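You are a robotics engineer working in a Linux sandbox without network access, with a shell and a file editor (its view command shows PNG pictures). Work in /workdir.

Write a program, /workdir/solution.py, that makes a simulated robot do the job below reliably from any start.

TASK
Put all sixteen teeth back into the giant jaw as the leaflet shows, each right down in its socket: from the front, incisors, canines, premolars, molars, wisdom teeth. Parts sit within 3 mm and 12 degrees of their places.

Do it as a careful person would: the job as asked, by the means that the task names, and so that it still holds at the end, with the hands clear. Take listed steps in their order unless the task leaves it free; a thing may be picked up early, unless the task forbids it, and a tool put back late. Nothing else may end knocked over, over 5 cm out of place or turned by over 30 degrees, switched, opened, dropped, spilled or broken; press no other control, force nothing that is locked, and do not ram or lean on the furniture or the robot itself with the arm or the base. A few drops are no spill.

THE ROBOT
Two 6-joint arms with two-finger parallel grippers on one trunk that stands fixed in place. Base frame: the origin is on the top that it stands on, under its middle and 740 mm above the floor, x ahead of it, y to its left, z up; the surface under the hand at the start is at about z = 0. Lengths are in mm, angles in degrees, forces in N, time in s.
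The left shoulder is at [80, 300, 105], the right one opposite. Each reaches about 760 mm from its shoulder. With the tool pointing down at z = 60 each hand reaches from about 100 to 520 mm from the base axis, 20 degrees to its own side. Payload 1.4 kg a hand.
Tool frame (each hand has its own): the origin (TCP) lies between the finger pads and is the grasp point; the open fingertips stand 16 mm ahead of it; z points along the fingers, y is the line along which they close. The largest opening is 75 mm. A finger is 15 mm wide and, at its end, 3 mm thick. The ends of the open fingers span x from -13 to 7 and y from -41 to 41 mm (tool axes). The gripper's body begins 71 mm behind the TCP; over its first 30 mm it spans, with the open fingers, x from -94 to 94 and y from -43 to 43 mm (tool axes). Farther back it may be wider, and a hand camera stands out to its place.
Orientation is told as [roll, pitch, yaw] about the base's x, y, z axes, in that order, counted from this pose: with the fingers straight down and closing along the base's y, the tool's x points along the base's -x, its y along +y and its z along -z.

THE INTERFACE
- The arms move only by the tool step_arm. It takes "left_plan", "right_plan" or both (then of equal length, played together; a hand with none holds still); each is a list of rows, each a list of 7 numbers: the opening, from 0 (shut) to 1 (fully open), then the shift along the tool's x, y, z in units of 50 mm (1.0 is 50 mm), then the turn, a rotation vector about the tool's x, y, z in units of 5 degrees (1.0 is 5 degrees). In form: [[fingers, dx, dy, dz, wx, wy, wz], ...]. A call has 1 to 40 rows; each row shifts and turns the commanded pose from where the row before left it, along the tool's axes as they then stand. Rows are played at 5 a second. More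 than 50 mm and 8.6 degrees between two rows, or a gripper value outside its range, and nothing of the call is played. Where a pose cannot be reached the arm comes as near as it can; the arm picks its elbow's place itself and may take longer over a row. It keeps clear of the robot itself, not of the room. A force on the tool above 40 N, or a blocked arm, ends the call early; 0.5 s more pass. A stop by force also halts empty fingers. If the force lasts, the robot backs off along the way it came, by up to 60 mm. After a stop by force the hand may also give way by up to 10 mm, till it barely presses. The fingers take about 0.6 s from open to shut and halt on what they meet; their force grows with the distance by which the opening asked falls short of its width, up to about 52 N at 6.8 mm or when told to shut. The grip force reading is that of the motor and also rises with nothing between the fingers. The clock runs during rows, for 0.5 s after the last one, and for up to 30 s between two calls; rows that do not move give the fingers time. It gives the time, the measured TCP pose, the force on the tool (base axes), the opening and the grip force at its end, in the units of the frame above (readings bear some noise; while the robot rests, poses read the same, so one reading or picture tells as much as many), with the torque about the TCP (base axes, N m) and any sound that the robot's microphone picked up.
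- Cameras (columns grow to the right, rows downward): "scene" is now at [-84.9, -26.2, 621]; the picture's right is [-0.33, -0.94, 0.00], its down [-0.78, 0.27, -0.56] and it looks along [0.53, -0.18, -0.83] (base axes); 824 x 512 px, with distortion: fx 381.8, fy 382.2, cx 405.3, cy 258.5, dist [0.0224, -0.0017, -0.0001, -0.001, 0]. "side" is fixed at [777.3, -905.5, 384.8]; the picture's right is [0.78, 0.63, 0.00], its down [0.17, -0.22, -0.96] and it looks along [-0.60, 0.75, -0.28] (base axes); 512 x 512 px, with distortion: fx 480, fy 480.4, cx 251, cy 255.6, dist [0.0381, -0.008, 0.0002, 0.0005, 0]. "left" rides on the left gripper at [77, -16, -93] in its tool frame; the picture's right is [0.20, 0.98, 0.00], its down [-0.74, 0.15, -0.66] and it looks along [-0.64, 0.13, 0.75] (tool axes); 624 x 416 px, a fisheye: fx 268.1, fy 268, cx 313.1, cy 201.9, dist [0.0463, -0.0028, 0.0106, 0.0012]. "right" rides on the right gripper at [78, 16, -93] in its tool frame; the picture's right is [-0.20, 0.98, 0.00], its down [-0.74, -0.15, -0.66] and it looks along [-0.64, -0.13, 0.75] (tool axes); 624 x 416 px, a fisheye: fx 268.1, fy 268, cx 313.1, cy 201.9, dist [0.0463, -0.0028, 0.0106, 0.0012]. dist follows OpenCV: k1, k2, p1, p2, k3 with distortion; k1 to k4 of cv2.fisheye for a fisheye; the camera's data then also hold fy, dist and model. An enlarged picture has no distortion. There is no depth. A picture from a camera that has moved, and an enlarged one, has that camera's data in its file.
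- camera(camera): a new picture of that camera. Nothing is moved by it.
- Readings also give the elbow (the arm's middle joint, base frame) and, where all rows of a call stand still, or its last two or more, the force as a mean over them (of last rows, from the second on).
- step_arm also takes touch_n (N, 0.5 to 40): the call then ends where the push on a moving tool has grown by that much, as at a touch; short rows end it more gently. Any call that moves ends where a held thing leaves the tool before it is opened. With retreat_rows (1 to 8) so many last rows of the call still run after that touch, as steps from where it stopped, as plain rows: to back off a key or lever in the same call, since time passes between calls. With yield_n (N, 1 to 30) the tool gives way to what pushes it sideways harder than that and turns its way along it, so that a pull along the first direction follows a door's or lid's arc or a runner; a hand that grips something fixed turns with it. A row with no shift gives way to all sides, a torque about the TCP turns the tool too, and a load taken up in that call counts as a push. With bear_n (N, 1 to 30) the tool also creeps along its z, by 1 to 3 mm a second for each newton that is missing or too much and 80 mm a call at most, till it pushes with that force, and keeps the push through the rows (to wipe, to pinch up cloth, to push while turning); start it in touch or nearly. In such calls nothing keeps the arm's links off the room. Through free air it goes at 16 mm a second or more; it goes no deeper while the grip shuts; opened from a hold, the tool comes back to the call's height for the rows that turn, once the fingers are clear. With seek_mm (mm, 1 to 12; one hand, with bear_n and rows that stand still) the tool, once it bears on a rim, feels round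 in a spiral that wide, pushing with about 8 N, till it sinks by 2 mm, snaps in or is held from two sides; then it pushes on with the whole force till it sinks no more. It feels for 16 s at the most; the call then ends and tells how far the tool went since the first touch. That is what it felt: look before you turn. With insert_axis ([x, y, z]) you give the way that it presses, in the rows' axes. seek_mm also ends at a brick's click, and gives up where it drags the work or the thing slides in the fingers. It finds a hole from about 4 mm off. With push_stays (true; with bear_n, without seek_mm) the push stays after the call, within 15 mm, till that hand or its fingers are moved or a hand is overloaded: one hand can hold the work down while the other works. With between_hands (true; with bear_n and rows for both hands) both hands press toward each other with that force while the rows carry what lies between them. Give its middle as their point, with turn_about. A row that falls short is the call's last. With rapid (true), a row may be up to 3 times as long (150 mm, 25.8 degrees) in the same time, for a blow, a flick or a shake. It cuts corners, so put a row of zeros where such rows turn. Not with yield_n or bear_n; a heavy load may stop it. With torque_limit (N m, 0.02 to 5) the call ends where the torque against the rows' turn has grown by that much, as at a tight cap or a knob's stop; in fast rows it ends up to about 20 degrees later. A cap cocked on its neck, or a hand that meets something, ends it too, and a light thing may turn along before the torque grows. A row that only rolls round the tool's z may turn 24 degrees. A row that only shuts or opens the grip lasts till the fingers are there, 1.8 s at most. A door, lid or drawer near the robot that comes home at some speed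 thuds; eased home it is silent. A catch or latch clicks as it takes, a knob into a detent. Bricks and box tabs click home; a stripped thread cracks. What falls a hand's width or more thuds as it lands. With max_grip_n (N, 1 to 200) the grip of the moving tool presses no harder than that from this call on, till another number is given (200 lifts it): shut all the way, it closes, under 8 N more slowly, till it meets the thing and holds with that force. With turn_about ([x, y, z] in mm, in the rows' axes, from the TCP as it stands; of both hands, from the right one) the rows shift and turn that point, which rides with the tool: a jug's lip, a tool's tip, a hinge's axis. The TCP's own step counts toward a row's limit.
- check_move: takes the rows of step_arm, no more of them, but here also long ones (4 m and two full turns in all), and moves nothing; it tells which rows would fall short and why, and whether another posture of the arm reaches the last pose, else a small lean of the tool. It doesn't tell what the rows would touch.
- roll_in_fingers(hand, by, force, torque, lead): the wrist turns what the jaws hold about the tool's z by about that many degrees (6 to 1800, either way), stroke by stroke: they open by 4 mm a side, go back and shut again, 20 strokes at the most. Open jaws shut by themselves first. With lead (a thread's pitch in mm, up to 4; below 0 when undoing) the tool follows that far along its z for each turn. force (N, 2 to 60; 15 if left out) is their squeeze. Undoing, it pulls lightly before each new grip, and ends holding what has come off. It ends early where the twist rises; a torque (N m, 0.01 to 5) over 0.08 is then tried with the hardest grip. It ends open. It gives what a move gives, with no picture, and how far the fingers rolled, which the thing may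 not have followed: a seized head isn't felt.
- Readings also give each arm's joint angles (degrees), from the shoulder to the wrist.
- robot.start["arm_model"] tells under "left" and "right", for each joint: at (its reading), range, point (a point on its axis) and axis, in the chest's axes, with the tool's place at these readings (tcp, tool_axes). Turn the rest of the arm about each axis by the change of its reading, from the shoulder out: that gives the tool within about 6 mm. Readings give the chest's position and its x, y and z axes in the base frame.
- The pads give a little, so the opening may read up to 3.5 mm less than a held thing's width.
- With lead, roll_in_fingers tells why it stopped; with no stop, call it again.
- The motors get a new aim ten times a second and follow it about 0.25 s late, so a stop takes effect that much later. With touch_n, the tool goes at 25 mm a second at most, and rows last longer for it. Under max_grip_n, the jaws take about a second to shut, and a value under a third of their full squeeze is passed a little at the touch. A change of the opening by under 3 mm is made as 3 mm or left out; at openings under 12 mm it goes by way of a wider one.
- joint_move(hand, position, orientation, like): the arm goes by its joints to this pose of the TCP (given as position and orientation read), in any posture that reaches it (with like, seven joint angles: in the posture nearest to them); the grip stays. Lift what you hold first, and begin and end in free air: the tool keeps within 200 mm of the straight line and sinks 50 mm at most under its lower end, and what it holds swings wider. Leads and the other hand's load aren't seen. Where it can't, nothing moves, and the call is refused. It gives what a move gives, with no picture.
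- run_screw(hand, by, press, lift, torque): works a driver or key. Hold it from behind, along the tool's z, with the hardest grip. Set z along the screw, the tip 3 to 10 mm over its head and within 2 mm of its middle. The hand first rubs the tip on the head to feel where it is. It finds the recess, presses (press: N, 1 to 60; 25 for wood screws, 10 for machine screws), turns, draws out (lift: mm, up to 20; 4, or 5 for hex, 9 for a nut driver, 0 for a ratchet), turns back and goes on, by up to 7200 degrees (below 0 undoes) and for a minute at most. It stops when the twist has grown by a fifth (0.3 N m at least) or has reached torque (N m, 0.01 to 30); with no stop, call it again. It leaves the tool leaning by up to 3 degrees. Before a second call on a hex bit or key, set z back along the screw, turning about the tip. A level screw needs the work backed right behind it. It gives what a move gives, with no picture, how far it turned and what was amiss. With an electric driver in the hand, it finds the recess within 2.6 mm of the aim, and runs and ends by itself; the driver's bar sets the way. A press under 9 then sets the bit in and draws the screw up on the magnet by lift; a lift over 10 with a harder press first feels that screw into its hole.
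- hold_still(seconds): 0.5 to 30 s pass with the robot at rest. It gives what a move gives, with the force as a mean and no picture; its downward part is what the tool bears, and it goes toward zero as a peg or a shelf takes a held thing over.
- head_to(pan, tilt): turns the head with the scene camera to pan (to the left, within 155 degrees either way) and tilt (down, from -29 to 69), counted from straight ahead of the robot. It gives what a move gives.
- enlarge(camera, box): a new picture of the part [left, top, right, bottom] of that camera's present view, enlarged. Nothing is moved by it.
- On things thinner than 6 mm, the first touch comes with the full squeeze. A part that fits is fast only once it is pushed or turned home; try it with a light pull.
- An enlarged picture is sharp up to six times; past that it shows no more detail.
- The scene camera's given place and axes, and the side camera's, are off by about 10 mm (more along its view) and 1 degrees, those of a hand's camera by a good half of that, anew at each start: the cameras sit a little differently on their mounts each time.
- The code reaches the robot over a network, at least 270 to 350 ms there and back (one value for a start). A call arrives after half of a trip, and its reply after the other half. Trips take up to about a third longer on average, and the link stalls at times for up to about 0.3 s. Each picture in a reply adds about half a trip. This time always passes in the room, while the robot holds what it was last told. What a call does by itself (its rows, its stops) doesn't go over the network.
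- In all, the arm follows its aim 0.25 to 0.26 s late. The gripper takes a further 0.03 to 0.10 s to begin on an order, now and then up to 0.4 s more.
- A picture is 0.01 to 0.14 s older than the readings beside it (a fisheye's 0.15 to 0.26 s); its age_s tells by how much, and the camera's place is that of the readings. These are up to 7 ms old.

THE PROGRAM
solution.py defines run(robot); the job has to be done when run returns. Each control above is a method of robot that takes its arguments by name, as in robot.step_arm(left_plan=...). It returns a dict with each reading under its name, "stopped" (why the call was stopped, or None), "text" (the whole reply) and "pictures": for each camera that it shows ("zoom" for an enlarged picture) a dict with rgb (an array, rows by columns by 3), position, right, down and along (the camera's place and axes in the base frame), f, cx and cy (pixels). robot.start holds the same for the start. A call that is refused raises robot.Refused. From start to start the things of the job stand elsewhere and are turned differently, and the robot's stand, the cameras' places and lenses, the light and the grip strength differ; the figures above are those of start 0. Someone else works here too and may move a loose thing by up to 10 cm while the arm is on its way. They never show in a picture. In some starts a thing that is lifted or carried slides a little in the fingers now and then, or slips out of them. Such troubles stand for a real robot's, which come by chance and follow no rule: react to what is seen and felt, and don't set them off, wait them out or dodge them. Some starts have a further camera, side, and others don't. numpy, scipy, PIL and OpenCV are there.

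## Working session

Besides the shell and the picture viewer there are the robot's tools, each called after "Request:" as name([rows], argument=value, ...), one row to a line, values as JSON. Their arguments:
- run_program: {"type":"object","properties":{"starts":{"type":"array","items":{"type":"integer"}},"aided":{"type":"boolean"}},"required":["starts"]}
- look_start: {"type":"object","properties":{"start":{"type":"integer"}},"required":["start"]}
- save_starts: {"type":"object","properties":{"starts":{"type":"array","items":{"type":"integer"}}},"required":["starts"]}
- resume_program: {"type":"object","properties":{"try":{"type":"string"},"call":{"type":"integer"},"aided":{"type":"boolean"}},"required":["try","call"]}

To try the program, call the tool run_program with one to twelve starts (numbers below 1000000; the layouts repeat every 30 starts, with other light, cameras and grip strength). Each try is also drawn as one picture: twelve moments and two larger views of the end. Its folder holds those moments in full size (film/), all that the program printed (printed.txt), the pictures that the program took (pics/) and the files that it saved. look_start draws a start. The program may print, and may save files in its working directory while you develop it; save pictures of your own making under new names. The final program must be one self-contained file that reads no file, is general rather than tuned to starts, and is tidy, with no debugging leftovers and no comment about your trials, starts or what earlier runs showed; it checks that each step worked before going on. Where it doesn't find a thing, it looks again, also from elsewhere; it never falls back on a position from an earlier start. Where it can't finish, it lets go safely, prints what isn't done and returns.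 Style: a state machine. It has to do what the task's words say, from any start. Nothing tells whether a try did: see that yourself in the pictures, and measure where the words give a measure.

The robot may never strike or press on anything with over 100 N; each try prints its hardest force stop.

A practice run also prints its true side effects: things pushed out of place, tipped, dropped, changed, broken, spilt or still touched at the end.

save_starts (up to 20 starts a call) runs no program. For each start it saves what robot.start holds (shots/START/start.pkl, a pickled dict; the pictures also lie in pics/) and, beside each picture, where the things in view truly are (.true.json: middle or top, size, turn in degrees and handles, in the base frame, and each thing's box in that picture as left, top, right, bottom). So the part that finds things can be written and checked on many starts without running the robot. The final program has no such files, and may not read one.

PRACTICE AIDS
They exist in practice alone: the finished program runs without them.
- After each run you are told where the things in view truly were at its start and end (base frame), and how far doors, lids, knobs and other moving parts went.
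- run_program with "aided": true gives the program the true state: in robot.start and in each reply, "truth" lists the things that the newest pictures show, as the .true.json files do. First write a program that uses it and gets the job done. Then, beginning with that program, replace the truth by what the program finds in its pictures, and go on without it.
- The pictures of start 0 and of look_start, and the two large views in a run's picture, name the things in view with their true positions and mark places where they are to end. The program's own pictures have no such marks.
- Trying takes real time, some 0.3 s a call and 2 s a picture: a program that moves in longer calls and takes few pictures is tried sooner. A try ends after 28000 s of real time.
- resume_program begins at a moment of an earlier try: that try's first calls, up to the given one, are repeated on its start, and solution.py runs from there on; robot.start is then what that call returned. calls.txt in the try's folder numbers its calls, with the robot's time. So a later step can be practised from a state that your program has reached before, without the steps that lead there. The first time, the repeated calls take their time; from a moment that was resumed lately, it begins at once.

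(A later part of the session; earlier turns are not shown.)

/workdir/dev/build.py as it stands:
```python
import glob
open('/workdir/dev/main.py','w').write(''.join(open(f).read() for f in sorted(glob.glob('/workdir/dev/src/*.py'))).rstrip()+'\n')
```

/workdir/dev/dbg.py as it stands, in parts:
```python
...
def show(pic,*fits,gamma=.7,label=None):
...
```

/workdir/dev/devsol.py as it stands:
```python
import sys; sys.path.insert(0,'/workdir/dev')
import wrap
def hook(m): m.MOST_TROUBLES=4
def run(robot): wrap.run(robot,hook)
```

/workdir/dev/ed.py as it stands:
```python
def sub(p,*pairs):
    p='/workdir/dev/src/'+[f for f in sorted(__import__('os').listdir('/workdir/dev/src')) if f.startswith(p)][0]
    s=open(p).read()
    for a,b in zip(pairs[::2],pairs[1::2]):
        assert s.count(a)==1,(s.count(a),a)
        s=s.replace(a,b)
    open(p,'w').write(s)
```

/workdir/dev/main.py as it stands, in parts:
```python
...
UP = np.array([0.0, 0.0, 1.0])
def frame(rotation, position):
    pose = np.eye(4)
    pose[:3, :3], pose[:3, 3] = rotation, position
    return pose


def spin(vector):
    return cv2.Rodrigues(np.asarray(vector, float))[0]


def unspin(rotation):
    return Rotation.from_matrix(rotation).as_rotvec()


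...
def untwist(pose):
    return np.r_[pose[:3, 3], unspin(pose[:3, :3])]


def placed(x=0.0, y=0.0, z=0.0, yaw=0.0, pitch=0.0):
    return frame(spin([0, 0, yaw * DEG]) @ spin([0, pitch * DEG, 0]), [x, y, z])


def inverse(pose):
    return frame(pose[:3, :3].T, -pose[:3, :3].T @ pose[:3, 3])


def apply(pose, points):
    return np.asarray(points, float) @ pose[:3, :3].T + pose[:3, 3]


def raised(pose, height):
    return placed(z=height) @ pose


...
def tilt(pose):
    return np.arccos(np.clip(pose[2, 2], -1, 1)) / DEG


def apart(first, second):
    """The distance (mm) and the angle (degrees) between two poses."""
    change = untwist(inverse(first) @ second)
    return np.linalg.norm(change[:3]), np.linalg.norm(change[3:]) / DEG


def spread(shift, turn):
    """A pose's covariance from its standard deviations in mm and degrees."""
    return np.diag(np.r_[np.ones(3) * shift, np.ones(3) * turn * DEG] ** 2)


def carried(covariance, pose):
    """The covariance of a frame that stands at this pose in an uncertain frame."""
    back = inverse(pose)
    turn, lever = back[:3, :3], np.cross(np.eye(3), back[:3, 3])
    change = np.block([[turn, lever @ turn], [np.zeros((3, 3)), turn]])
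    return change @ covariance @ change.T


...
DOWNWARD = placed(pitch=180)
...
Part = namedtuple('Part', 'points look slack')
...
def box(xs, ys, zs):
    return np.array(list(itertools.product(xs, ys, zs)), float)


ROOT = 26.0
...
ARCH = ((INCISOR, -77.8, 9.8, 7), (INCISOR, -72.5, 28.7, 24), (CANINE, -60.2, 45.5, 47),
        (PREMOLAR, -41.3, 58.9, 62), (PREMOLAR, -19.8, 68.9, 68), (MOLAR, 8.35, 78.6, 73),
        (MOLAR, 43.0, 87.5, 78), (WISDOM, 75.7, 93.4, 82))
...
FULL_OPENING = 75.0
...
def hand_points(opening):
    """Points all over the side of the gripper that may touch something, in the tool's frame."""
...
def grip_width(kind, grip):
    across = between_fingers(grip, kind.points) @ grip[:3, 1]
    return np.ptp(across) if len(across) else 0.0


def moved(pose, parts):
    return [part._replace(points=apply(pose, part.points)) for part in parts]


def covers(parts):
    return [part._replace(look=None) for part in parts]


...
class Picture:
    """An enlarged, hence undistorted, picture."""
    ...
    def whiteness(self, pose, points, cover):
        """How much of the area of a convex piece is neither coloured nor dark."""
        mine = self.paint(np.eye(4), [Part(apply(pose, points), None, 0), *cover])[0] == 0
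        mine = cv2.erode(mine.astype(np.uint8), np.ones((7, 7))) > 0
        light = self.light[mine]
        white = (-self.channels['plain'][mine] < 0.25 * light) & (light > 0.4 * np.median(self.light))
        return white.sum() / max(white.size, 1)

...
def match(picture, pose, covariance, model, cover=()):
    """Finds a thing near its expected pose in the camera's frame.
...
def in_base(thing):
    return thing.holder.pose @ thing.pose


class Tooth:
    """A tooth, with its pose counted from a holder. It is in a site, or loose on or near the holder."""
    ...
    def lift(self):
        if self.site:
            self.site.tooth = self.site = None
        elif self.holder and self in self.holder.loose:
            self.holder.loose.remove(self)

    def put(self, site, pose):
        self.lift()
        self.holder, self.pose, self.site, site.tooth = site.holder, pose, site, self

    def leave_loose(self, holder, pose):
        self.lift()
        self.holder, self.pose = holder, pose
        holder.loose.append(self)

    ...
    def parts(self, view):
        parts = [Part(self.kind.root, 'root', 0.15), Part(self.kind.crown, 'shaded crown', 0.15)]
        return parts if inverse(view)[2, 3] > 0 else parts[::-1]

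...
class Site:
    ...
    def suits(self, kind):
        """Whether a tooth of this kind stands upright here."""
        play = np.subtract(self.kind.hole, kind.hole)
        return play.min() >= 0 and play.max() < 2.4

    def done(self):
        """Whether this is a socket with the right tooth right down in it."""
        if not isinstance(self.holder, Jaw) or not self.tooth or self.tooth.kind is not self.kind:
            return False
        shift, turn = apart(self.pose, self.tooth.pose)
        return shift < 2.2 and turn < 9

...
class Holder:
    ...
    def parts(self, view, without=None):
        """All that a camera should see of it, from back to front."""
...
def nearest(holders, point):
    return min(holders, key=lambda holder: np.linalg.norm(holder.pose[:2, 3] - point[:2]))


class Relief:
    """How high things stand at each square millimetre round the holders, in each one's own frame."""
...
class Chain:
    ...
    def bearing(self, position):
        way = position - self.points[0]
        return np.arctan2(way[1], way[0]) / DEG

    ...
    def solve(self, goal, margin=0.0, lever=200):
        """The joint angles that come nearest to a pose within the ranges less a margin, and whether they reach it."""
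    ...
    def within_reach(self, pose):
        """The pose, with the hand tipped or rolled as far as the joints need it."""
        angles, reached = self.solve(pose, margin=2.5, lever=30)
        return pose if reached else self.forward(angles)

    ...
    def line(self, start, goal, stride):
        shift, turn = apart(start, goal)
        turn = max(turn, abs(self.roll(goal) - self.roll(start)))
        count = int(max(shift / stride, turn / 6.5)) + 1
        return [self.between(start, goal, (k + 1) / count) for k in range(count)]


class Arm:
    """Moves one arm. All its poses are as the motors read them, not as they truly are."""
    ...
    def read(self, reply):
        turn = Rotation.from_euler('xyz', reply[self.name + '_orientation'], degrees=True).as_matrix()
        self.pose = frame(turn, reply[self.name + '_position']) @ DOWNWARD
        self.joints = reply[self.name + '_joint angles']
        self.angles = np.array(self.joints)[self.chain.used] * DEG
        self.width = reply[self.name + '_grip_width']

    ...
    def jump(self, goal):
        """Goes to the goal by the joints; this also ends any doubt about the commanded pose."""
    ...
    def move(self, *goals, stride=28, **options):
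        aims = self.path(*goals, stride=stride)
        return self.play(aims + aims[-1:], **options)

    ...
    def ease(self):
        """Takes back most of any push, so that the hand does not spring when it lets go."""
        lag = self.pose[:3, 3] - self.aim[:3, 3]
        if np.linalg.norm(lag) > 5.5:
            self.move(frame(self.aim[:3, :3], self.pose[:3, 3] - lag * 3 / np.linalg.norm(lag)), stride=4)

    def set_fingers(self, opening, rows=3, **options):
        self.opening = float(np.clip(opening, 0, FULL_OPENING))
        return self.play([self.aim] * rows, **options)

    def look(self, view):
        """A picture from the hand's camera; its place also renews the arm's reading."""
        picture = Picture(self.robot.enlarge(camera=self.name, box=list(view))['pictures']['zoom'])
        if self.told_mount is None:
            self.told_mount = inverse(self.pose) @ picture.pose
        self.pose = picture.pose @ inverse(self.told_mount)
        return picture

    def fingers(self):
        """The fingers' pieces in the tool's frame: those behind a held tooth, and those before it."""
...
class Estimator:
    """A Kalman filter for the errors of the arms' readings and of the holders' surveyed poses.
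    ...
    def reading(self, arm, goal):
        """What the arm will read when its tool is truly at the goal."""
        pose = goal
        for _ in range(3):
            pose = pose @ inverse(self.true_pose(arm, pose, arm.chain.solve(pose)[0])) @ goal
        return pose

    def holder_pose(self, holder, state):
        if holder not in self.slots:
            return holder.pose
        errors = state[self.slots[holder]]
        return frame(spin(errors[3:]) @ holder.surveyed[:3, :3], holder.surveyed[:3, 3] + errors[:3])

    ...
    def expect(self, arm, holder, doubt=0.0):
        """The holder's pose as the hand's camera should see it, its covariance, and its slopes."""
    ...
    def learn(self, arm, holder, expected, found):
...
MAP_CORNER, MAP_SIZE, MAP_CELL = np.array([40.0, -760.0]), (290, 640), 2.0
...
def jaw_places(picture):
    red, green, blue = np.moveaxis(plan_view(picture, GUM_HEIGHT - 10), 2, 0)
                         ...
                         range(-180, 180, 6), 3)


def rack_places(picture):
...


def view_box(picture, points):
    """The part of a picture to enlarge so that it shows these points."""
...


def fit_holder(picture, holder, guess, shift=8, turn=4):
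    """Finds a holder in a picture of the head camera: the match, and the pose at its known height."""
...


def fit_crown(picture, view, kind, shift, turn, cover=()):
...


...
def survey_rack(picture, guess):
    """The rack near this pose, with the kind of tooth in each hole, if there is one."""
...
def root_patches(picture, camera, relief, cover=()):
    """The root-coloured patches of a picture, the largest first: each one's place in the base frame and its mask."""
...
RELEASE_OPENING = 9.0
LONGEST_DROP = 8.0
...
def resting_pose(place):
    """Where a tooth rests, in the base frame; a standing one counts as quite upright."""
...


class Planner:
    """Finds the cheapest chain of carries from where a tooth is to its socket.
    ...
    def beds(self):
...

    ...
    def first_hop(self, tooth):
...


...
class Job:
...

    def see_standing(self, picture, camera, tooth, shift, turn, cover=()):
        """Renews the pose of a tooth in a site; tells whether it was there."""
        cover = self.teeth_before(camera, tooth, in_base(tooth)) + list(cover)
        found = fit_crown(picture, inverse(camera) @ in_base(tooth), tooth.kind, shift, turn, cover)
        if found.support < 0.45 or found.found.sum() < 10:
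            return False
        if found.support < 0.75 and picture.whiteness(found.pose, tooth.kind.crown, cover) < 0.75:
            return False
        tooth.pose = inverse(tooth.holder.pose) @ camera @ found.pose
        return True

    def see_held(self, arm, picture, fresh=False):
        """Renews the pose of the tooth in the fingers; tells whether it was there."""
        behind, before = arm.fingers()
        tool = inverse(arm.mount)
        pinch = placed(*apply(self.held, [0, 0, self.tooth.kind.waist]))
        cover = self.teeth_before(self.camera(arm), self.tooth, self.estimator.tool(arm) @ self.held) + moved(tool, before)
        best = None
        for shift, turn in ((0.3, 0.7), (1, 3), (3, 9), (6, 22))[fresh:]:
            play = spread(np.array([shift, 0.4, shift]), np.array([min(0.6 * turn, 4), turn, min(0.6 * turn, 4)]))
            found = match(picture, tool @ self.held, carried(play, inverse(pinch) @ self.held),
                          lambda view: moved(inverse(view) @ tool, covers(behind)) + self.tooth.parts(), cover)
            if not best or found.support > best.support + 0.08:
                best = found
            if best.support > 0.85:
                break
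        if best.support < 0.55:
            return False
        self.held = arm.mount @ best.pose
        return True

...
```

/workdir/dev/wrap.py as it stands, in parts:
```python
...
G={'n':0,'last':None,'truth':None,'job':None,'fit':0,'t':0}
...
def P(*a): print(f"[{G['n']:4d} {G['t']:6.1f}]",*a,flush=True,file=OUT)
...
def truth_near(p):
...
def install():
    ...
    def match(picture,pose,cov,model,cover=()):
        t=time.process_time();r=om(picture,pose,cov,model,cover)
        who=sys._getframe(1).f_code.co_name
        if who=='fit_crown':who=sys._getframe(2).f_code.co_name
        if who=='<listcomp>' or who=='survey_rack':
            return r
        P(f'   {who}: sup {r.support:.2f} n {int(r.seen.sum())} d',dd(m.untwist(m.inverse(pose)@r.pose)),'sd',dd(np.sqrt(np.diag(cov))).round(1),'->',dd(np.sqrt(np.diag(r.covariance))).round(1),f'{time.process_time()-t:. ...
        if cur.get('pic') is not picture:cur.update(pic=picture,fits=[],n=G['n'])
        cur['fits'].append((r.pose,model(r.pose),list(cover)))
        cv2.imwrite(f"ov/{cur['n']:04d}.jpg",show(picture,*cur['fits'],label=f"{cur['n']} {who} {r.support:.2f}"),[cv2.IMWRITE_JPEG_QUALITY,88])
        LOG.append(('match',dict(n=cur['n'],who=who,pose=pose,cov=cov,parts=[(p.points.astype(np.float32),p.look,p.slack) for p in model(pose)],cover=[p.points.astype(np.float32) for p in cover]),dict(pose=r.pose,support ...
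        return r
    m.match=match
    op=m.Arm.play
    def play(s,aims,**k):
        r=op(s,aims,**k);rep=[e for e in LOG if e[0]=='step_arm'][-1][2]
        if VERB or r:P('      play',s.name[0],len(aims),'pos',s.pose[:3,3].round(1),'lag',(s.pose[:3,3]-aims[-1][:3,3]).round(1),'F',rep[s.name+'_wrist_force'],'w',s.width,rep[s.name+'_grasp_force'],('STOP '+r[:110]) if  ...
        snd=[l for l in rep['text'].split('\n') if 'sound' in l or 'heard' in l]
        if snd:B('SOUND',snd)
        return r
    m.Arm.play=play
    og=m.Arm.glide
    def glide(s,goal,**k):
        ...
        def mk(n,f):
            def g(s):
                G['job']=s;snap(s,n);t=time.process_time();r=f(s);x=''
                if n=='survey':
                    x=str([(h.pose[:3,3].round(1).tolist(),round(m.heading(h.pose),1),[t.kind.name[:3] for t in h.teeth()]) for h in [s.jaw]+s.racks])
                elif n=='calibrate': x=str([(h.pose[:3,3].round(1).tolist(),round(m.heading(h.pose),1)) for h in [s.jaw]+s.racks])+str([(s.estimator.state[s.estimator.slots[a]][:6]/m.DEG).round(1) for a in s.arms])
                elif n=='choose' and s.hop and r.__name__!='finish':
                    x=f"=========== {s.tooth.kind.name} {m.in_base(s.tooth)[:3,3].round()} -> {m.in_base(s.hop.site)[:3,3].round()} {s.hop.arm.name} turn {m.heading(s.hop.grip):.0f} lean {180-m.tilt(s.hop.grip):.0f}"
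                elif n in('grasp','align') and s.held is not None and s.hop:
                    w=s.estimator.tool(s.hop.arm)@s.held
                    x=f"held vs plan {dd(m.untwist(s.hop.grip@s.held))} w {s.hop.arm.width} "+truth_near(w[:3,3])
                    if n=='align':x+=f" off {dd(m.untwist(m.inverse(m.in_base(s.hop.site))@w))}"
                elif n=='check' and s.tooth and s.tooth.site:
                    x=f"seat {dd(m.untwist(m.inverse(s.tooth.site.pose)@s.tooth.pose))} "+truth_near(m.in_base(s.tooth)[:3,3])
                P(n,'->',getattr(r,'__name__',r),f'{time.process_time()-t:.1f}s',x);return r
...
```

View /workdir/v/a.jpg

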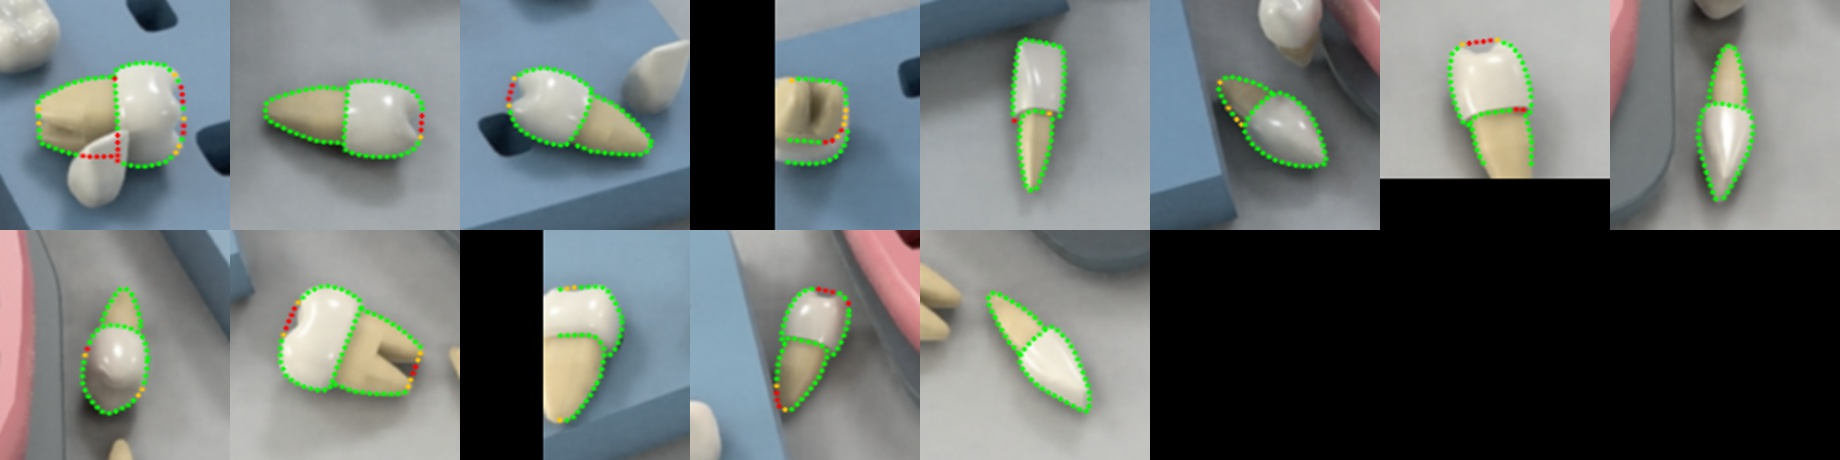

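```bash
cd /workdir/dev; cat > src/h_job.py <<'EOF'
# ----------------------------------------------------------------------------------------- the job

WIDE_VIEW = (158, 5, 468, 315)
HELD_VIEW = (228, 75, 398, 245)
FINGER_VIEW = (183, 45, 443, 305)
HEAD_DIRECTIONS = ((-15, 58), (10, 58), (-40, 58))
SEARCH_GRID = box((190, 390), (-160, -20, -300, 120, -440, 260, -580), [0])
PARKING = {'left': placed(150, 480, 150, 40) @ DOWNWARD, 'right': placed(170, -590, 150, -50) @ DOWNWARD}
GRIP_FORCE = 25
TOUCH = 14
HEADROOM = 12.0
EMPTY_GRIP = 3.0
MOST_ATTEMPTS, MOST_FAILURES, MOST_ROUNDS, MOST_TROUBLES = 6, 6, 2, 40


class Trouble(Exception):
    """A step did not work out."""


class Job:
    """The state machine: each state is a method that does one step, checks it and names the next.

    survey, calibrate, register, then for each tooth choose, approach, grasp, carry, align, insert
    and check, and at last inspect and finish. A trouble leads to recover, and from there through
    replan while the tooth is in the fingers, or else through resurvey and search.
    """

    def __init__(self, robot):
        self.robot = robot
        self.arms = [Arm(robot, 'right'), Arm(robot, 'left')]
        self.parked = set()
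        self.jaw, self.racks, self.estimator = None, [], None
        self.tooth = self.socket = self.hop = self.held = None
        self.lost, self.failed_at, self.attempts = {}, [], Counter()
        self.rounds = self.troubles = 0

    def run(self):
        state = self.survey
        while state:
            try:
                state = state()
            except (Trouble, self.robot.Refused) as trouble:
                print('Trouble:', trouble)
                self.troubles += 1
                if state == self.finish:
                    break
                state = self.recover if self.estimator and self.troubles < MOST_TROUBLES else self.finish

    def holders(self):
        return [self.jaw, *self.racks]

    def teeth(self):
        return [tooth for holder in self.holders() for tooth in holder.teeth()]

    def relief(self, without=None):
        return Relief(self.holders(), without)

    def lose(self, tooth, pose):
        tooth.lift()
        self.lost[tooth] = pose[:3, 3]

    # Moving

    def park(self, arm):
        if arm not in self.parked:
            spot = PARKING[arm.name]
            if arm.move(raised(arm.aim, max(spot[2, 3] - arm.pose[2, 3], 0)), spot) or not arm.aim_known:
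                arm.jump(spot)
            if apart(arm.pose, spot)[0] < 40:
                self.parked.add(arm)

    def travel(self, arm, goal):
        """Takes the tool, with what it holds, over all teeth to a true pose."""
        for other in self.arms:
            if other is not arm:
                self.park(other)
        self.parked.discard(arm)
        load = box([0], [0], [18]) if self.held is None else apply(self.held, self.tooth.kind.points)
        relief, hand = self.relief(), hand_points(arm.opening)
        start = self.estimator.tool(arm)
        for height in range(40, 200, 8):
            ends = [raised(pose, max(height - apply(pose, load)[:, 2].min(), 0)) for pose in (start, goal)]
            way = [ends[0]] + arm.chain.line(*ends, 15)
            if all(relief.gap(apply(pose, box((-12, 0, 12), (-12, 0, 12), [0])[:, None] + load[::7]).reshape(-1, 3)) > HEADROOM
                   and relief.gap(apply(pose, hand)) > 3 for pose in way):
                break
        up, over, down = (self.estimator.reading(arm, pose) for pose in (*ends, goal))
        stopped = arm.move(up, over, down) if arm.aim_known else arm.move(up, over) or 'aim unknown'
        if stopped and (self.held is None or self.holding()):
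            stopped = arm.jump(arm.chain.within_reach(raised(over, 10))) or arm.move(down)
        if stopped:
            raise Trouble(f'the {arm.name} arm was stopped on its way: {stopped}')

    def glide(self, arm, goal, **options):
        return arm.glide(self.estimator.reading(arm, goal), **options)

    def rise(self, arm, height, reach):
        self.glide(arm, raised(self.estimator.tool(arm), height), tries=0, reach=reach)

    def hover(self, arm, spot, swing=0):
        """Takes the open hand to where its camera looks down on a spot, short of the leaflet."""
        arm.opening, relief = FULL_OPENING, self.relief()
        for back in range(0, 300, 15):
            pose = placed(spot[0] - back, spot[1], 125, arm.chain.bearing(spot) + swing, -10) @ DOWNWARD
            if relief.gap(apply(pose, hand_points(FULL_OPENING))) > HEADROOM:
                break
        self.travel(arm, pose)

    def seat(self):
        return self.hop.site.holder.pose @ self.hop.seat

    def over_seat(self, height):
        """The tool's pose at which the held tooth is so high over its seat."""
        return raised(self.seat(), height) @ inverse(self.held)

    def carried_pose(self):
        return self.estimator.tool(self.hop.arm) @ self.held

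    def off_seat(self):
        """How far the held tooth is beside its seat, how high over it, and how far tipped from it."""
        pose = self.carried_pose()
        shift = (pose - self.seat())[:3, 3]
        return np.linalg.norm(shift[:2]), shift[2], tilt(inverse(self.seat()) @ pose)

    def let_go(self):
        """Opens the fingers and lifts them clear; a tooth that they held counts as lost."""
        arm = self.hop.arm
        if self.held is not None:
            self.lose(self.tooth, self.carried_pose())
        self.held = None
        arm.ease()
        arm.set_fingers(max(arm.width + RELEASE_OPENING, arm.opening), rows=4)
        self.rise(arm, 35, reach=40)

    def put_down(self):
        """Lowers the held tooth onto whatever is under it."""
        gap = self.relief().gap(apply(self.carried_pose(), self.tooth.kind.points))
        self.glide(self.hop.arm, raised(self.estimator.tool(self.hop.arm), min(1 - gap, 0)), touch_n=TOUCH, tries=0)

    # Seeing and feeling

    def holding(self):
        return self.held is not None and self.hop.arm.width > EMPTY_GRIP

    def scenes(self):
        """The head camera's pictures in one direction after another, with the arms out of the way."""
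        for arm in self.arms:
            self.park(arm)
        for pan, dip in (self.robot.start['head pan, tilt'], *HEAD_DIRECTIONS):
            self.robot.head_to(pan=pan, tilt=dip)
            yield Picture(self.robot.camera(camera='scene')['pictures']['scene'])

    def enlarged(self, scene, pose):
        corners = apply(pose, box((-120, 120), (-125, 125), [0]))
        return Picture(self.robot.enlarge(camera='scene', box=view_box(scene, corners))['pictures']['zoom'])

    def find_again(self, holder):
        """Finds a holder with the head camera, even if it was moved: the picture and the camera's pose."""
        for scene in self.scenes():
            for guess in [holder.surveyed] + (jaw_places if holder is self.jaw else rack_places)(scene):
                if apart(guess, holder.surveyed)[0] < 150:
                    picture = self.enlarged(scene, guess)
                    found, pose = fit_holder(picture, holder, guess)
                    if found.support > 0.5:
                        self.estimator.relocate(holder, pose)
                        return picture, holder.pose @ inverse(found.pose)
        return None, None

    def camera(self, arm):
        return self.estimator.tool(arm) @ arm.mount

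    def hand_parts(self, arm):
        """The fingers and what they hold, in the camera's frame."""
        behind, before = arm.fingers()
        load = [] if self.held is None else moved(self.held, self.tooth.parts(inverse(arm.mount) @ self.held))
        return moved(inverse(arm.mount), behind + load + before)

    def locate(self, arm, picture, holder, without=None):
        """Corrects the arm's estimate by what the picture shows of a holder; tells whether it could."""
        for doubt in (0, 5):
            expected = view, covariance, _ = self.estimator.expect(arm, holder, doubt)
            found = match(picture, view, covariance, lambda view: holder.parts(view, without), self.hand_parts(arm))
            change = untwist(inverse(view) @ found.pose)
            if found.seen.sum() < 40 or found.support > 0.7 and change @ np.linalg.solve(covariance, change) < 20:
                break
        if found.support < 0.55 or found.found.sum() < 40:
            return False
        self.estimator.learn(arm, holder, expected, found)
        return True

    def teeth_before(self, camera, tooth, pose):
        """The other teeth's crowns that are nearer to a camera than this one, in the camera's frame."""
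        reach = np.linalg.norm((pose - camera)[:2, 3])
        return [Part(apply(inverse(camera) @ in_base(other), other.kind.crown), None, 0) for other in self.teeth()
                if other is not tooth and np.linalg.norm((in_base(other) - camera)[:2, 3]) < reach]

    def see_resting(self, picture, camera, tooth, shift, turn, cover=()):
        """Renews the pose of a tooth that is not in the fingers; tells whether it was there."""
        cover = self.teeth_before(camera, tooth, in_base(tooth)) + list(cover)
        view = inverse(camera) @ in_base(tooth)
        if tooth.site:
            found = fit_crown(picture, view, tooth.kind, np.array(shift), np.array(turn), cover)
        else:
            found = match(picture, view, spread(2.5, np.array([4, 4, 10])), tooth.parts, cover)
        if found.support < 0.45 or found.found.sum() < 10:
            return False
        if found.support < 0.75 and picture.whiteness(found.pose, tooth.kind.crown, cover) < 0.75:
            return False
        tooth.pose = inverse(tooth.holder.pose) @ camera @ found.pose
        return True

    def see_held(self, picture, plays=HELD_PLAYS):
        """Renews the pose of the tooth in the fingers; tells whether it was there."""
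        arm, tooth = self.hop.arm, self.tooth
        behind, before = arm.fingers()
        tool = inverse(arm.mount)
        cover = self.teeth_before(self.camera(arm), tooth, self.carried_pose()) + moved(tool, before)
        found = fit_held(picture, tool, tooth, self.held, plays, covers(behind), cover)
        if found.support < 0.55:
            return False
        self.held = arm.mount @ found.pose
        return True

    def stray_roots(self, picture, camera, cover=()):
        known = [Part(apply(inverse(camera) @ in_base(tooth), tooth.kind.points), None, 0)
                 for tooth in self.teeth() if not tooth.standing()]
        return root_patches(picture, camera, self.relief(), known + list(cover))

    def hiding_places(self, last_seen):
        """Where to look for a tooth: where it was, where the head camera sees a root, then all over."""
        yield last_seen, 0
        scene = next(self.scenes())
        pictures = [self.enlarged(scene, placed(*point)) for point in SEARCH_GRID]
        correction, spots = self.jaw.pose @ inverse(self.jaw.surveyed), []
        for picture in pictures:
            for spot, _ in self.stray_roots(picture, correction @ picture.pose):
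                if all(np.linalg.norm(spot - other) > 40 for other in spots):
                    spots.append(spot)
        for spot in sorted(spots, key=lambda spot: np.linalg.norm(spot - last_seen))[:4] + [last_seen]:
            yield from ((spot, swing) for swing in (-45, 45))
        yield from ((spot, 0) for spot in sorted(SEARCH_GRID, key=lambda spot: np.linalg.norm(spot - last_seen)))

    def look_for(self, tooth, spot, swing):
        """Looks down on a spot with the nearer hand; tells whether the tooth lies or stands there."""
        arm = min(self.arms, key=lambda arm: np.linalg.norm(spot - arm.chain.points[0]))
        self.hover(arm, spot, swing)
        picture = arm.look(WIDE_VIEW)
        self.locate(arm, picture, nearest(self.holders(), spot))
        camera, cover = self.camera(arm), self.hand_parts(arm)
        for place, patch in self.stray_roots(picture, camera, cover)[:3]:
            quality, view = fit_loose(picture, camera, tooth, place, patch, cover)
            if quality > 0.4:
                tooth.come_to_rest(self.holders(), camera, view)
                return True
        sites = [site for holder in self.holders() for site in holder.sites if not site.tooth]
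        for site in sorted(sites, key=lambda site: np.linalg.norm((in_base(site)[:3, 3] - spot)[:2]))[:6]:
            tooth.put(site, site.pose)
            slant = 2 if site.suits(tooth.kind) else 8
            if self.see_resting(picture, camera, tooth, (slant / 3, slant / 3, 3), (slant, slant, 2 * slant), cover):
                return True
            tooth.lift()
        return False

    # States

    def survey(self):
        """Finds the jaw, the racks and the teeth with the head camera."""
        for scene in self.scenes():
            for guess in jaw_places(scene):
                self.jaw = self.jaw or survey_jaw(self.enlarged(scene, guess), guess)
            for guess in rack_places(scene):
                fresh = all(apart(guess, rack.pose)[0] > 130 for rack in self.racks)
                if fresh and sum(len(rack.teeth()) for rack in self.racks) < 2 * len(ARCH):
                    self.racks += filter(None, [survey_rack(self.enlarged(scene, guess), guess)])
            if self.jaw and len(self.teeth()) >= 2 * len(ARCH):
                break
        if not self.jaw or not self.racks:
            raise Trouble('the jaw or the racks were not found')
        return self.calibrate

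    def calibrate(self):
        """Finds where each camera sits on its hand, from the fingers that it sees."""
        for arm in self.arms:
            arm.set_fingers(FULL_OPENING)
            for swing in (30, -30, 0):
                picture = arm.look(FINGER_VIEW)
                told = inverse(arm.told_mount)
                found = match(picture, told, carried(spread(5.5, 0.4), told), lambda view: sum(arm.fingers(), []))
                if found.support > 0.5:
                    break
                arm.move(PARKING[arm.name] @ placed(yaw=swing))
            else:
                raise Trouble(f'the {arm.name} fingers were not recognised')
            arm.mount = inverse(found.pose)
        self.estimator = Estimator(self.arms, self.holders())
        return self.register

    def register(self):
        """Finds how far each arm's readings are off, by looking at the holders within its reach."""
        for arm, holder in itertools.product(self.arms[::-1], self.holders()):
            if np.linalg.norm(holder.pose[:2, 3] - arm.chain.points[0, :2]) < 400:
                for swing in (0, -50, 50):
                    self.hover(arm, holder.pose[:3, 3], swing)
                    self.locate(arm, arm.look(WIDE_VIEW), holder)
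        return self.choose

    def choose(self):
        """Takes the frontmost socket that lacks its tooth and finds a tooth and a way for it.

        A tooth that has gone astray comes first, then one from the socket's own side.
        """
        self.hop, self.failed_at = None, []
        if self.lost:
            return self.search
        for socket in (site for site in self.jaw.sites if not site.done()):
            offers = []
            for tooth in [socket.tooth] if socket.tooth else self.teeth():
                if tooth.kind is socket.kind and not tooth.seated() and self.attempts[tooth, socket] < MOST_ATTEMPTS:
                    cost, hop = Planner(self.estimator, self.arms, tooth, socket).first_hop(tooth)
                    across = apply(inverse(self.jaw.pose), in_base(tooth)[:3, 3])[1] * socket.pose[1, 3] < 0
                    if hop:
                        offers.append((tooth.standing() and tooth.holder is not self.jaw, cost + 1.5 * across, tooth, hop))
                    else:
                        self.attempts[tooth, socket] = MOST_ATTEMPTS
            if offers:
                self.socket, (*_, self.tooth, self.hop) = socket, min(offers, key=lambda offer: offer[:2])
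                self.attempts[self.tooth, socket] += 1
                return self.approach
        return self.inspect if self.attempts and self.rounds < MOST_ROUNDS else self.finish

    def approach(self):
        """Brings the open fingers down round the tooth."""
        arm, tooth = self.hop.arm, self.tooth
        arm.opening, planned = self.hop.opening, resting_pose(tooth)
        self.travel(arm, raised(planned @ self.hop.grip, tooth.kind.height + 6))
        for height in (12, 0):
            picture = arm.look(WIDE_VIEW)
            if not self.locate(arm, picture, tooth.holder) and tooth.standing():
                raise Trouble(f'the place of the {tooth.kind.name} was not recognised')
            if not self.see_resting(picture, self.camera(arm), tooth, (1, 1, 0.5), (1, 1, 3), self.hand_parts(arm)):
                self.lose(tooth, in_base(tooth))
                raise Trouble(f'the {tooth.kind.name} was not in its place')
            now = resting_pose(tooth)
            turn = spin(UP * unspin(now[:3, :3] @ planned[:3, :3].T))
            goal = frame(turn @ planned[:3, :3], now[:3, 3]) @ self.hop.grip
            if self.glide(arm, raised(goal, height), touch_n=TOUCH, tries=0 if height else 3, reach=9 if height else 12):
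                self.glide(arm, raised(goal, height), touch_n=TOUCH, tries=1)
        if apart(self.estimator.tool(arm), goal)[0] > 4:
            self.lose(tooth, in_base(tooth))
            raise Trouble(f'the fingers did not get round the {tooth.kind.name}')
        return self.grasp

    def grasp(self):
        """Shuts the fingers and lifts the tooth straight up."""
        arm, tooth = self.hop.arm, self.tooth
        arm.ease()
        arm.set_fingers(0, rows=7, max_grip_n=GRIP_FORCE)
        self.held = inverse(self.estimator.tool(arm)) @ in_base(tooth)
        self.held[1, 3] -= apply(self.held, [0, 0, tooth.kind.waist])[1]
        if not -7 < arm.width - grip_width(tooth.kind, inverse(self.held)) < 5:
            self.let_go()
            raise Trouble(f'the {tooth.kind.name} was not gripped')
        standing = tooth.standing()
        tooth.lift()
        self.rise(arm, ROOT + 6, reach=18)
        if not self.holding() or not self.see_held(arm.look(HELD_VIEW), HELD_PLAYS[1:] if standing else ROLLED_PLAYS):
            raise Trouble(f'the {tooth.kind.name} did not come along')
        return self.carry if standing else self.replan

    def replan(self):
        """Finds the best place for the tooth as it truly lies in the fingers, but none that failed twice."""
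        arm, grip = self.hop.arm, inverse(self.held)
        shunned = tuple(site for site in self.failed_at if self.failed_at.count(site) > 1)
        _, site, seat = Planner(self.estimator, self.arms, self.tooth, self.socket).end(arm, grip, 3, shunned)
        self.hop = self.hop._replace(grip=grip, site=site or self.hop.site, seat=seat if site else self.hop.seat)
        return self.carry

    def carry(self):
        """Takes the tooth over its place."""
        tallest = max([0] + [tooth.kind.height for tooth in self.teeth() if apart(in_base(tooth), self.seat())[0] < 45])
        self.travel(self.hop.arm, self.over_seat(ROOT + tallest + HEADROOM))
        if not self.holding():
            raise Trouble(f'the {self.tooth.kind.name} was lost on the way')
        return self.lay if isinstance(self.hop.site, Bed) else self.align

    def lay(self):
        """Lays the tooth on the table, to be gripped anew."""
        self.glide(self.hop.arm, self.over_seat(self.headroom()), touch_n=TOUCH, tries=1)
        self.let_go()
        return self.choose

    def align(self):
        """Brings the root's tip just over the mouth of the site."""
        arm = self.hop.arm
        for _ in range(6):
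            picture = arm.look(WIDE_VIEW)
            if not self.holding() or not self.see_held(picture):
                raise Trouble(f'the {self.tooth.kind.name} was not seen in the fingers')
            if np.any(np.greater(apart(inverse(self.held), self.hop.grip), (6, 10))):
                return self.replan
            located = self.locate(arm, picture, self.hop.site.holder)
            beside, over, tipped = self.off_seat()
            if located and ROOT - 3 < over < ROOT + 8 and beside < 2 and tipped < 2.5:
                return self.insert
            if beside > 3:
                self.glide(arm, self.over_seat(max(over, ROOT + 4)), tries=0)
            self.glide(arm, self.over_seat(ROOT + 4), touch_n=TOUCH, tries=0, reach=16)
        raise Trouble(f'the {self.tooth.kind.name} could not be brought over its place')

    def insert(self):
        """Lowers the tooth to its seat and lets go."""
        arm, site, tooth = self.hop.arm, self.hop.site, self.tooth
        for height, options in ((13, dict(tolerance=0.7)), (self.headroom(), dict(tries=1))):
            if self.glide(arm, self.over_seat(height), touch_n=TOUCH, reach=6, **options):
                self.glide(arm, self.over_seat(height), touch_n=TOUCH, reach=6, tries=0)
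        arm.ease()
        if self.holding() and self.off_seat()[1] > 14:
            raise Trouble(f'the {tooth.kind.name} did not go in')
        self.held = None
        tooth.put(site, site.pose)
        arm.set_fingers(max(grip_width(tooth.kind, self.hop.grip), arm.width) + RELEASE_OPENING, rows=4)
        self.rise(arm, tooth.kind.height + 4, reach=40)
        return self.check

    def check(self):
        """Sees whether the tooth sits right down; choose takes it up again if it does not."""
        arm, tooth = self.hop.arm, self.tooth
        picture = arm.look(WIDE_VIEW)
        self.locate(arm, picture, tooth.holder, without=tooth)
        if not self.see_resting(picture, self.camera(arm), tooth, (0.7, 0.7, 4), (1.5, 1.5, 3), self.hand_parts(arm)):
            self.lose(tooth, in_base(tooth))
        return self.choose

    def recover(self):
        """Goes on with a tooth that is still in the fingers; otherwise frees the hand."""
        if self.holding():
            self.failed_at.append(self.hop.site)
            if len(self.failed_at) < MOST_FAILURES:
                self.rise(self.hop.arm, max(ROOT + 20 - self.off_seat()[1], 0), reach=16)
                if self.holding():
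                    self.see_held(self.hop.arm.look(HELD_VIEW), ROLLED_PLAYS)
                    return self.replan
            else:
                self.put_down()
        if self.hop:
            self.let_go()
        return self.choose if self.lost and self.attempts[self.tooth, self.socket] < 2 else self.resurvey

    def resurvey(self):
        """Sees whether the jaw and the racks are still where they were."""
        for holder in self.holders():
            self.find_again(holder)
        return self.choose

    def search(self):
        """Looks for a lost tooth at one place after another."""
        tooth, last_seen = self.lost.popitem()
        for spot, swing in self.hiding_places(last_seen):
            try:
                if self.look_for(tooth, spot, swing):
                    return self.choose
            except Trouble as trouble:
                print('Trouble:', trouble)
        print(f'The {tooth.kind.name} was not found.')
        return self.choose

    def inspect(self):
        """Looks over the whole jaw; a tooth that is missing or in doubt is taken up again."""
        self.rounds += 1
        self.attempts.clear()
        for kind in (Counter(site.kind for site in self.jaw.sites) - Counter(tooth.kind for tooth in self.teeth())).elements():
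            self.lose(Tooth(kind), self.jaw.pose)
        picture, camera = self.find_again(self.jaw)
        seated = [tooth for tooth in self.jaw.teeth() if tooth.seated()] if picture else []
        for tooth in [tooth for tooth in seated
                      if not self.see_resting(picture, camera, tooth, (0.5, 0.5, 3), (1.5, 1.5, 2)) or not tooth.seated()]:
            self.lose(tooth, in_base(tooth))
        return self.choose

    def finish(self):
        """Frees and parks the hands and tells what is not done."""
        missing = [site.kind.name for site in self.jaw.sites if not site.done()] if self.jaw else ['all teeth']
        print('Not done: ' + ', '.join(missing) if missing else 'All sixteen teeth sit in the jaw.')
        if self.holding():
            self.put_down()
        if self.hop:
            self.let_go()
        for arm in self.arms:
            self.park(arm)
        return None


def run(robot):
    Job(robot).run()
EOF
python - <<'EOF'
from ed import sub
sub('h','''    def let_go(self):''','''    def headroom(self):
        """How high over its seat the tooth must be let go, for the hand to touch nothing."""
        hand = hand_points(grip_width(self.tooth.kind, self.hop.grip) + RELEASE_OPENING)
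        return np.clip(1 - self.relief().gap(apply(self.seat() @ self.hop.grip, hand)), 0.5, LONGEST_DROP)

    def let_go(self):''')
sub('f','''def survey_jaw(''','''def fit_held(picture, tool, tooth, held, plays, behind, cover):
    """Finds a tooth between the fingers, giving it more and more play; tool is the tool's pose in the camera's frame."""
    best = None
    for shift, turn, roll in plays:
        pose = held @ placed(yaw=roll or 0)
        play = spread(np.array([shift, 0.4, shift]), np.array([min(0.6 * turn, 4), turn, min(0.6 * turn, 4)]))
        covariance = carried(play, placed(z=-PADS) @ pose) + spread(0, np.array([0, 0, 0 if roll is None else 18]))
        found = match(picture, tool @ pose, covariance, lambda view: moved(inverse(view) @ tool, behind) + tooth.parts(view), cover)
        if not best or found.support > best.support + (0.08 if roll is None else 0.01):
            best = found
        if best.support > 0.85 and roll is None:
            break
    return best


def survey_jaw(''','''MAP_CORNER, MAP_SIZE''','''# How far a tooth may have slid (mm) and tipped in the fingers, and by what it may have rolled (degrees).
HELD_PLAYS = ((0.3, 0.7, None), (1, 3, None), (3, 9, None), (6, 22, None))
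ROLLED_PLAYS = tuple((3, 12, roll) for roll in (0, 45, 90, 135))
MAP_CORNER, MAP_SIZE''')
sub('b','FULL_OPENING = 75.0\n','FULL_OPENING = 75.0\nPADS = 10.5\n')
sub('g','placed(z=-10.5)','placed(z=-PADS)','socket, shunned=()):\n        self.estimator','socket):\n        self.estimator',
"self.stages = [[site for site in stage if site not in shunned] for stage in ([socket], holes, self.beds())]","self.stages = [socket], holes, list(self.beds())",
'def end(self, arm, grip, stages):','def end(self, arm, grip, stages, shunned=()):','key = arm, grip.round(1).tobytes(), stages\n','key = arm, grip.round(1).tobytes(), stages, shunned\n',
'''                for site in sites:
                    for cost''','''                for site in (site for site in sites if site not in shunned):
                    for cost''')
sub('e','''        if holder not in self.slots:
            return holder.pose
''','','''    def view(self, arm''','''    def relocate(self, holder, pose):
        """Takes note of where the head camera now sees a holder."""
        if np.any(np.greater(apart(holder.surveyed, pose), (4, 2))):
            holder.surveyed = pose
            holder.pose = self.holder_pose(holder, self.state)
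            self.covariance[self.slots[holder], self.slots[holder]] += self.HOLDER ** 2

    def view(self, arm''')
sub('d','''    def leave_loose(self, holder, pose):
        self.lift()
        self.holder, self.pose = holder, pose
        holder.loose.append(self)
''','''    def come_to_rest(self, holders, camera, view):
        """Takes the pose at which a camera sees it: in the site that its root points into, else on what is under it."""
        pose = camera @ view
        tip = apply(pose, [0, 0, -ROOT])
        holder = nearest(holders, tip)
        for site in holder.sites:
            inside = apply(inverse(in_base(site)), tip)
            if not site.tooth and inside[2] < -3 and np.linalg.norm(inside[:2]) < 13:
                return self.put(site, inverse(holder.pose) @ pose)
        relief, ray = Relief(holders), camera[:3, :3] @ view[:3, 3] / np.linalg.norm(view[:3, 3])
        poses = (placed(*ray * shift) @ pose for shift in sorted(np.arange(-10, 10, 0.5), key=abs))
        pose = next((pose for pose in poses if abs(relief.gap(apply(pose, self.kind.points))) < 0.5), pose)
        self.holder, self.pose = holder, inverse(holder.pose) @ pose
        holder.loose.append(self)
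''','''        play = np.subtract(self.kind.hole, kind.hole)
''','''        play = np.subtract((self.kind or kind).hole, kind.hole)
''')
EOF
grep -n leave_loose *.py src/* | grep -v main.py; python build.py; python -c "import main"
python - <<'EOF'
s=open('/workdir/dev/wrap.py').read()
s=s.replace("if who=='<listcomp>' or who=='survey_rack':","if who in('survey_rack','fit') or sys._getframe(2).f_code.co_name=='survey_rack':")
s=s.replace("elif n=='calibrate':","elif n=='register':")
s=s.replace("elif n=='choose' and s.hop and r.__name__!='finish':","elif n in('choose','replan') and s.hop:")
s=s.replace("{m.in_base(s.hop.site)[:3,3].round()} {s.hop.arm.name} turn","{type(s.hop.site).__name__} {m.in_base(s.hop.site)[:3,3].round()} slant {m.tilt(s.hop.seat):.0f} {s.hop.arm.name} turn")
s=s.replace("m.inverse(m.in_base(s.hop.site))@w","m.inverse(s.seat())@w")
s=s.replace("    op=m.Arm.play\n","""    ol=m.Job.look_for
    def look_for(s,tooth,spot,swing):
        r=ol(s,tooth,spot,swing)
        P('  look_for',tooth.kind.name,spot.round(),swing,r,*((m.apply(m.in_base(tooth),[0,0,(tooth.kind.height-26)/2]).round(1),'tilt',round(m.tilt(tooth.pose)),'site' if tooth.site else 'loose',truth_near(m.in_base(tooth)[:3,3])) if r else ()));return r
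    m.Job.look_for=look_for
    of=m.fit_loose
    def fit_loose(picture,camera,tooth,spot,patch,cover=()):
        t=time.process_time();q,v=of(picture,camera,tooth,spot,patch,cover);P('   fit_loose',spot.round(),patch.sum(),f'q {q:.2f} {time.process_time()-t:.1f}s')
        cv2.imwrite(f"ov/{G['n']:04d}_loose.jpg",show(picture,(v,tooth.parts(v),list(cover)),label=f"{G['n']} loose {q:.2f}"));return q,v
    m.fit_loose=fit_loose
    op=m.Arm.play
""")
open('/workdir/dev/wrap.py','w').write(s)
s=open('/workdir/dev/t4.py').read().replace("see_standing","see_resting").replace("see_held","fit_held")
open('/workdir/dev/t4.py','w').write(s)
EOF
cp devsol.py ../solution.py
```

```text
p4.py:16:    h=m.nearest([jaw]+racks,p[:3,3]);t.leave_loose(h,m.inverse(h.pose)@p);t0=time.time();out=[]
p4.py:23:            e=m.in_base(h.site);p=lying(t.kind,*e[:2,3],m.heading(e),roll,rel);t.leave_loose(h.site.holder,m.inverse(h.site.holder.pose)@p)
```

Request:
run_program(starts=[0,2], aided=true)

```text
start 0: the program ran to its end; ended at 1051 s after 592 calls; force stops 0; side effects: none; picture: runs/016_start0/film.png
truly, at the start (base frame, mm): premolar tooth middle [287.0, 196.0, 32.0], turned -90.0 degrees; incisor tooth middle [287.0, 140.0, 34.0], turned -90.0 degrees; molar tooth middle [287.0, 84.0, 31.0], turned -90.0 degrees; canine tooth middle [287.0, 28.0, 37.0], turned -90.0 degrees; molar tooth middle [353.0, 196.0, 31.0], turned -90.0 degrees; wisdom tooth middle [353.0, 140.0, 30.0], turned -90.0 degrees; incisor tooth middle [353.0, 84.0, 34.0], turned -90.0 degrees; premolar tooth middle [353.0, 28.0, 32.0], turned -90.0 degrees; incisor tooth middle [287.0, -348.0, 34.0], turned -90.0 degrees; molar tooth middle [287.0, -404.0, 31.0], turned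 -90.0 degrees; premolar tooth middle [287.0, -460.0, 32.0], turned -90.0 degrees; incisor tooth middle [287.0, -516.0, 34.0], turned -90.0 degrees; wisdom tooth middle [353.0, -348.0, 30.0], turned -90.0 degrees; premolar tooth middle [353.0, -404.0, 32.0], turned -90.0 degrees; canine tooth middle [353.0, -460.0, 37.0], turned -90.0 degrees; molar tooth middle [353.0, -516.0, 31.0], turned -90.0 degrees
truly, at the end (base frame, mm): premolar tooth middle [280.0, -92.0, 46.0], turned -158.0 degrees; incisor tooth middle [223.0, -151.0, 48.0], turned -97.0 degrees; molar tooth middle [308.0, -82.0, 45.0], turned -162.0 degrees; canine tooth middle [240.0, -114.0, 51.0], turned -135.0 degrees; molar tooth middle [343.0, -73.0, 45.0], turned -165.0 degrees; wisdom tooth middle [376.0, -66.0, 44.0], turned -173.0 degrees; incisor tooth middle [228.0, -131.0, 48.0], turned -114.0 degrees; premolar tooth middle [259.0, -102.0, 46.0], turned -152.0 degrees; incisor tooth middle [223.0, -170.0, 48.0], turned -83.0 degrees; molar tooth middle [308.0, -239.0, 45.0], turned -15.0 degrees; premolar tooth middle [259.0, -219.0, 46.0], turned -28.0 degrees; incisor tooth middle [228.0, -189.0, 48.0], turned -66.0 degrees; wisdom tooth middle [376.0, -254.0, 44.0], turned -6.0 degrees; premolar tooth middle [280.0, -229.0, 46.0], turned -22.0 degrees; canine tooth middle [240.0, -205.0, 51.0], turned -43.0 degrees; molar tooth middle [343.0, -248.0, 45.0], turned -11.0 degrees
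[592] All sixteen teeth sit in the jaw.
1 notes; real 1042s

start 2: the program ran to its end; ended at 966 s after 561 calls; force stops 0; side effects: none; picture: runs/016_start2/film.png
truly, at the start (base frame, mm): premolar tooth middle [287.0, 196.0, 32.0], turned -90.0 degrees; incisor tooth middle [287.0, 140.0, 34.0], turned -90.0 degrees; molar tooth middle [287.0, 84.0, 31.0], turned -90.0 degrees; canine tooth middle [287.0, 28.0, 37.0], turned -90.0 degrees; molar tooth middle [353.0, 196.0, 31.0], turned -90.0 degrees; wisdom tooth middle [353.0, 140.0, 30.0], turned -90.0 degrees; incisor tooth middle [353.0, 84.0, 34.0], turned -90.0 degrees; premolar tooth middle [353.0, 28.0, 32.0], turned -90.0 degrees; incisor tooth middle [287.0, -348.0, 34.0], turned -90.0 degrees; molar tooth middle [287.0, -404.0, 31.0], turned -90.0 degrees; premolar tooth middle [287.0, -460.0, 32.0], turned -90.0 degrees; incisor tooth middle [287.0, -516.0, 34.0], turned -90.0 degrees; wisdom tooth middle [353.0, -348.0, 30.0], turned -90.0 degrees; premolar tooth middle [353.0, -404.0, 32.0], turned -90.0 degrees; canine tooth middle [353.0, -460.0, 37.0], turned -90.0 degrees; molar tooth middle [353.0, -516.0, 31.0], turned -90.0 degrees
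truly, at the end (base frame, mm): premolar tooth middle [280.0, -91.0, 46.0], turned -158.0 degrees; incisor tooth middle [222.0, -150.0, 48.0], turned -97.0 degrees; molar tooth middle [308.0, -82.0, 45.0], turned -162.0 degrees; canine tooth middle [240.0, -115.0, 51.0], turned -138.0 degrees; molar tooth middle [343.0, -73.0, 45.0], turned -167.0 degrees; wisdom tooth middle [376.0, -67.0, 44.0], turned -171.0 degrees; incisor tooth middle [228.0, -131.0, 48.0], turned -113.0 degrees; premolar tooth middle [258.0, -102.0, 46.0], turned -152.0 degrees; incisor tooth middle [223.0, -170.0, 48.0], turned -83.0 degrees; molar tooth middle [309.0, -238.0, 45.0], turned -16.0 degrees; premolar tooth middle [259.0, -219.0, 46.0], turned -28.0 degrees; incisor tooth middle [227.0, -189.0, 48.0], turned -66.0 degrees; wisdom tooth middle [376.0, -253.0, 44.0], turned -5.0 degrees; premolar tooth middle [280.0, -229.0, 46.0], turned -22.0 degrees; canine tooth middle [239.0, -206.0, 51.0], turned -43.0 degrees; molar tooth middle [343.0, -248.0, 45.0], turned -11.0 degrees
[561] All sixteen teeth sit in the jaw.
1 notes; real 962s
```

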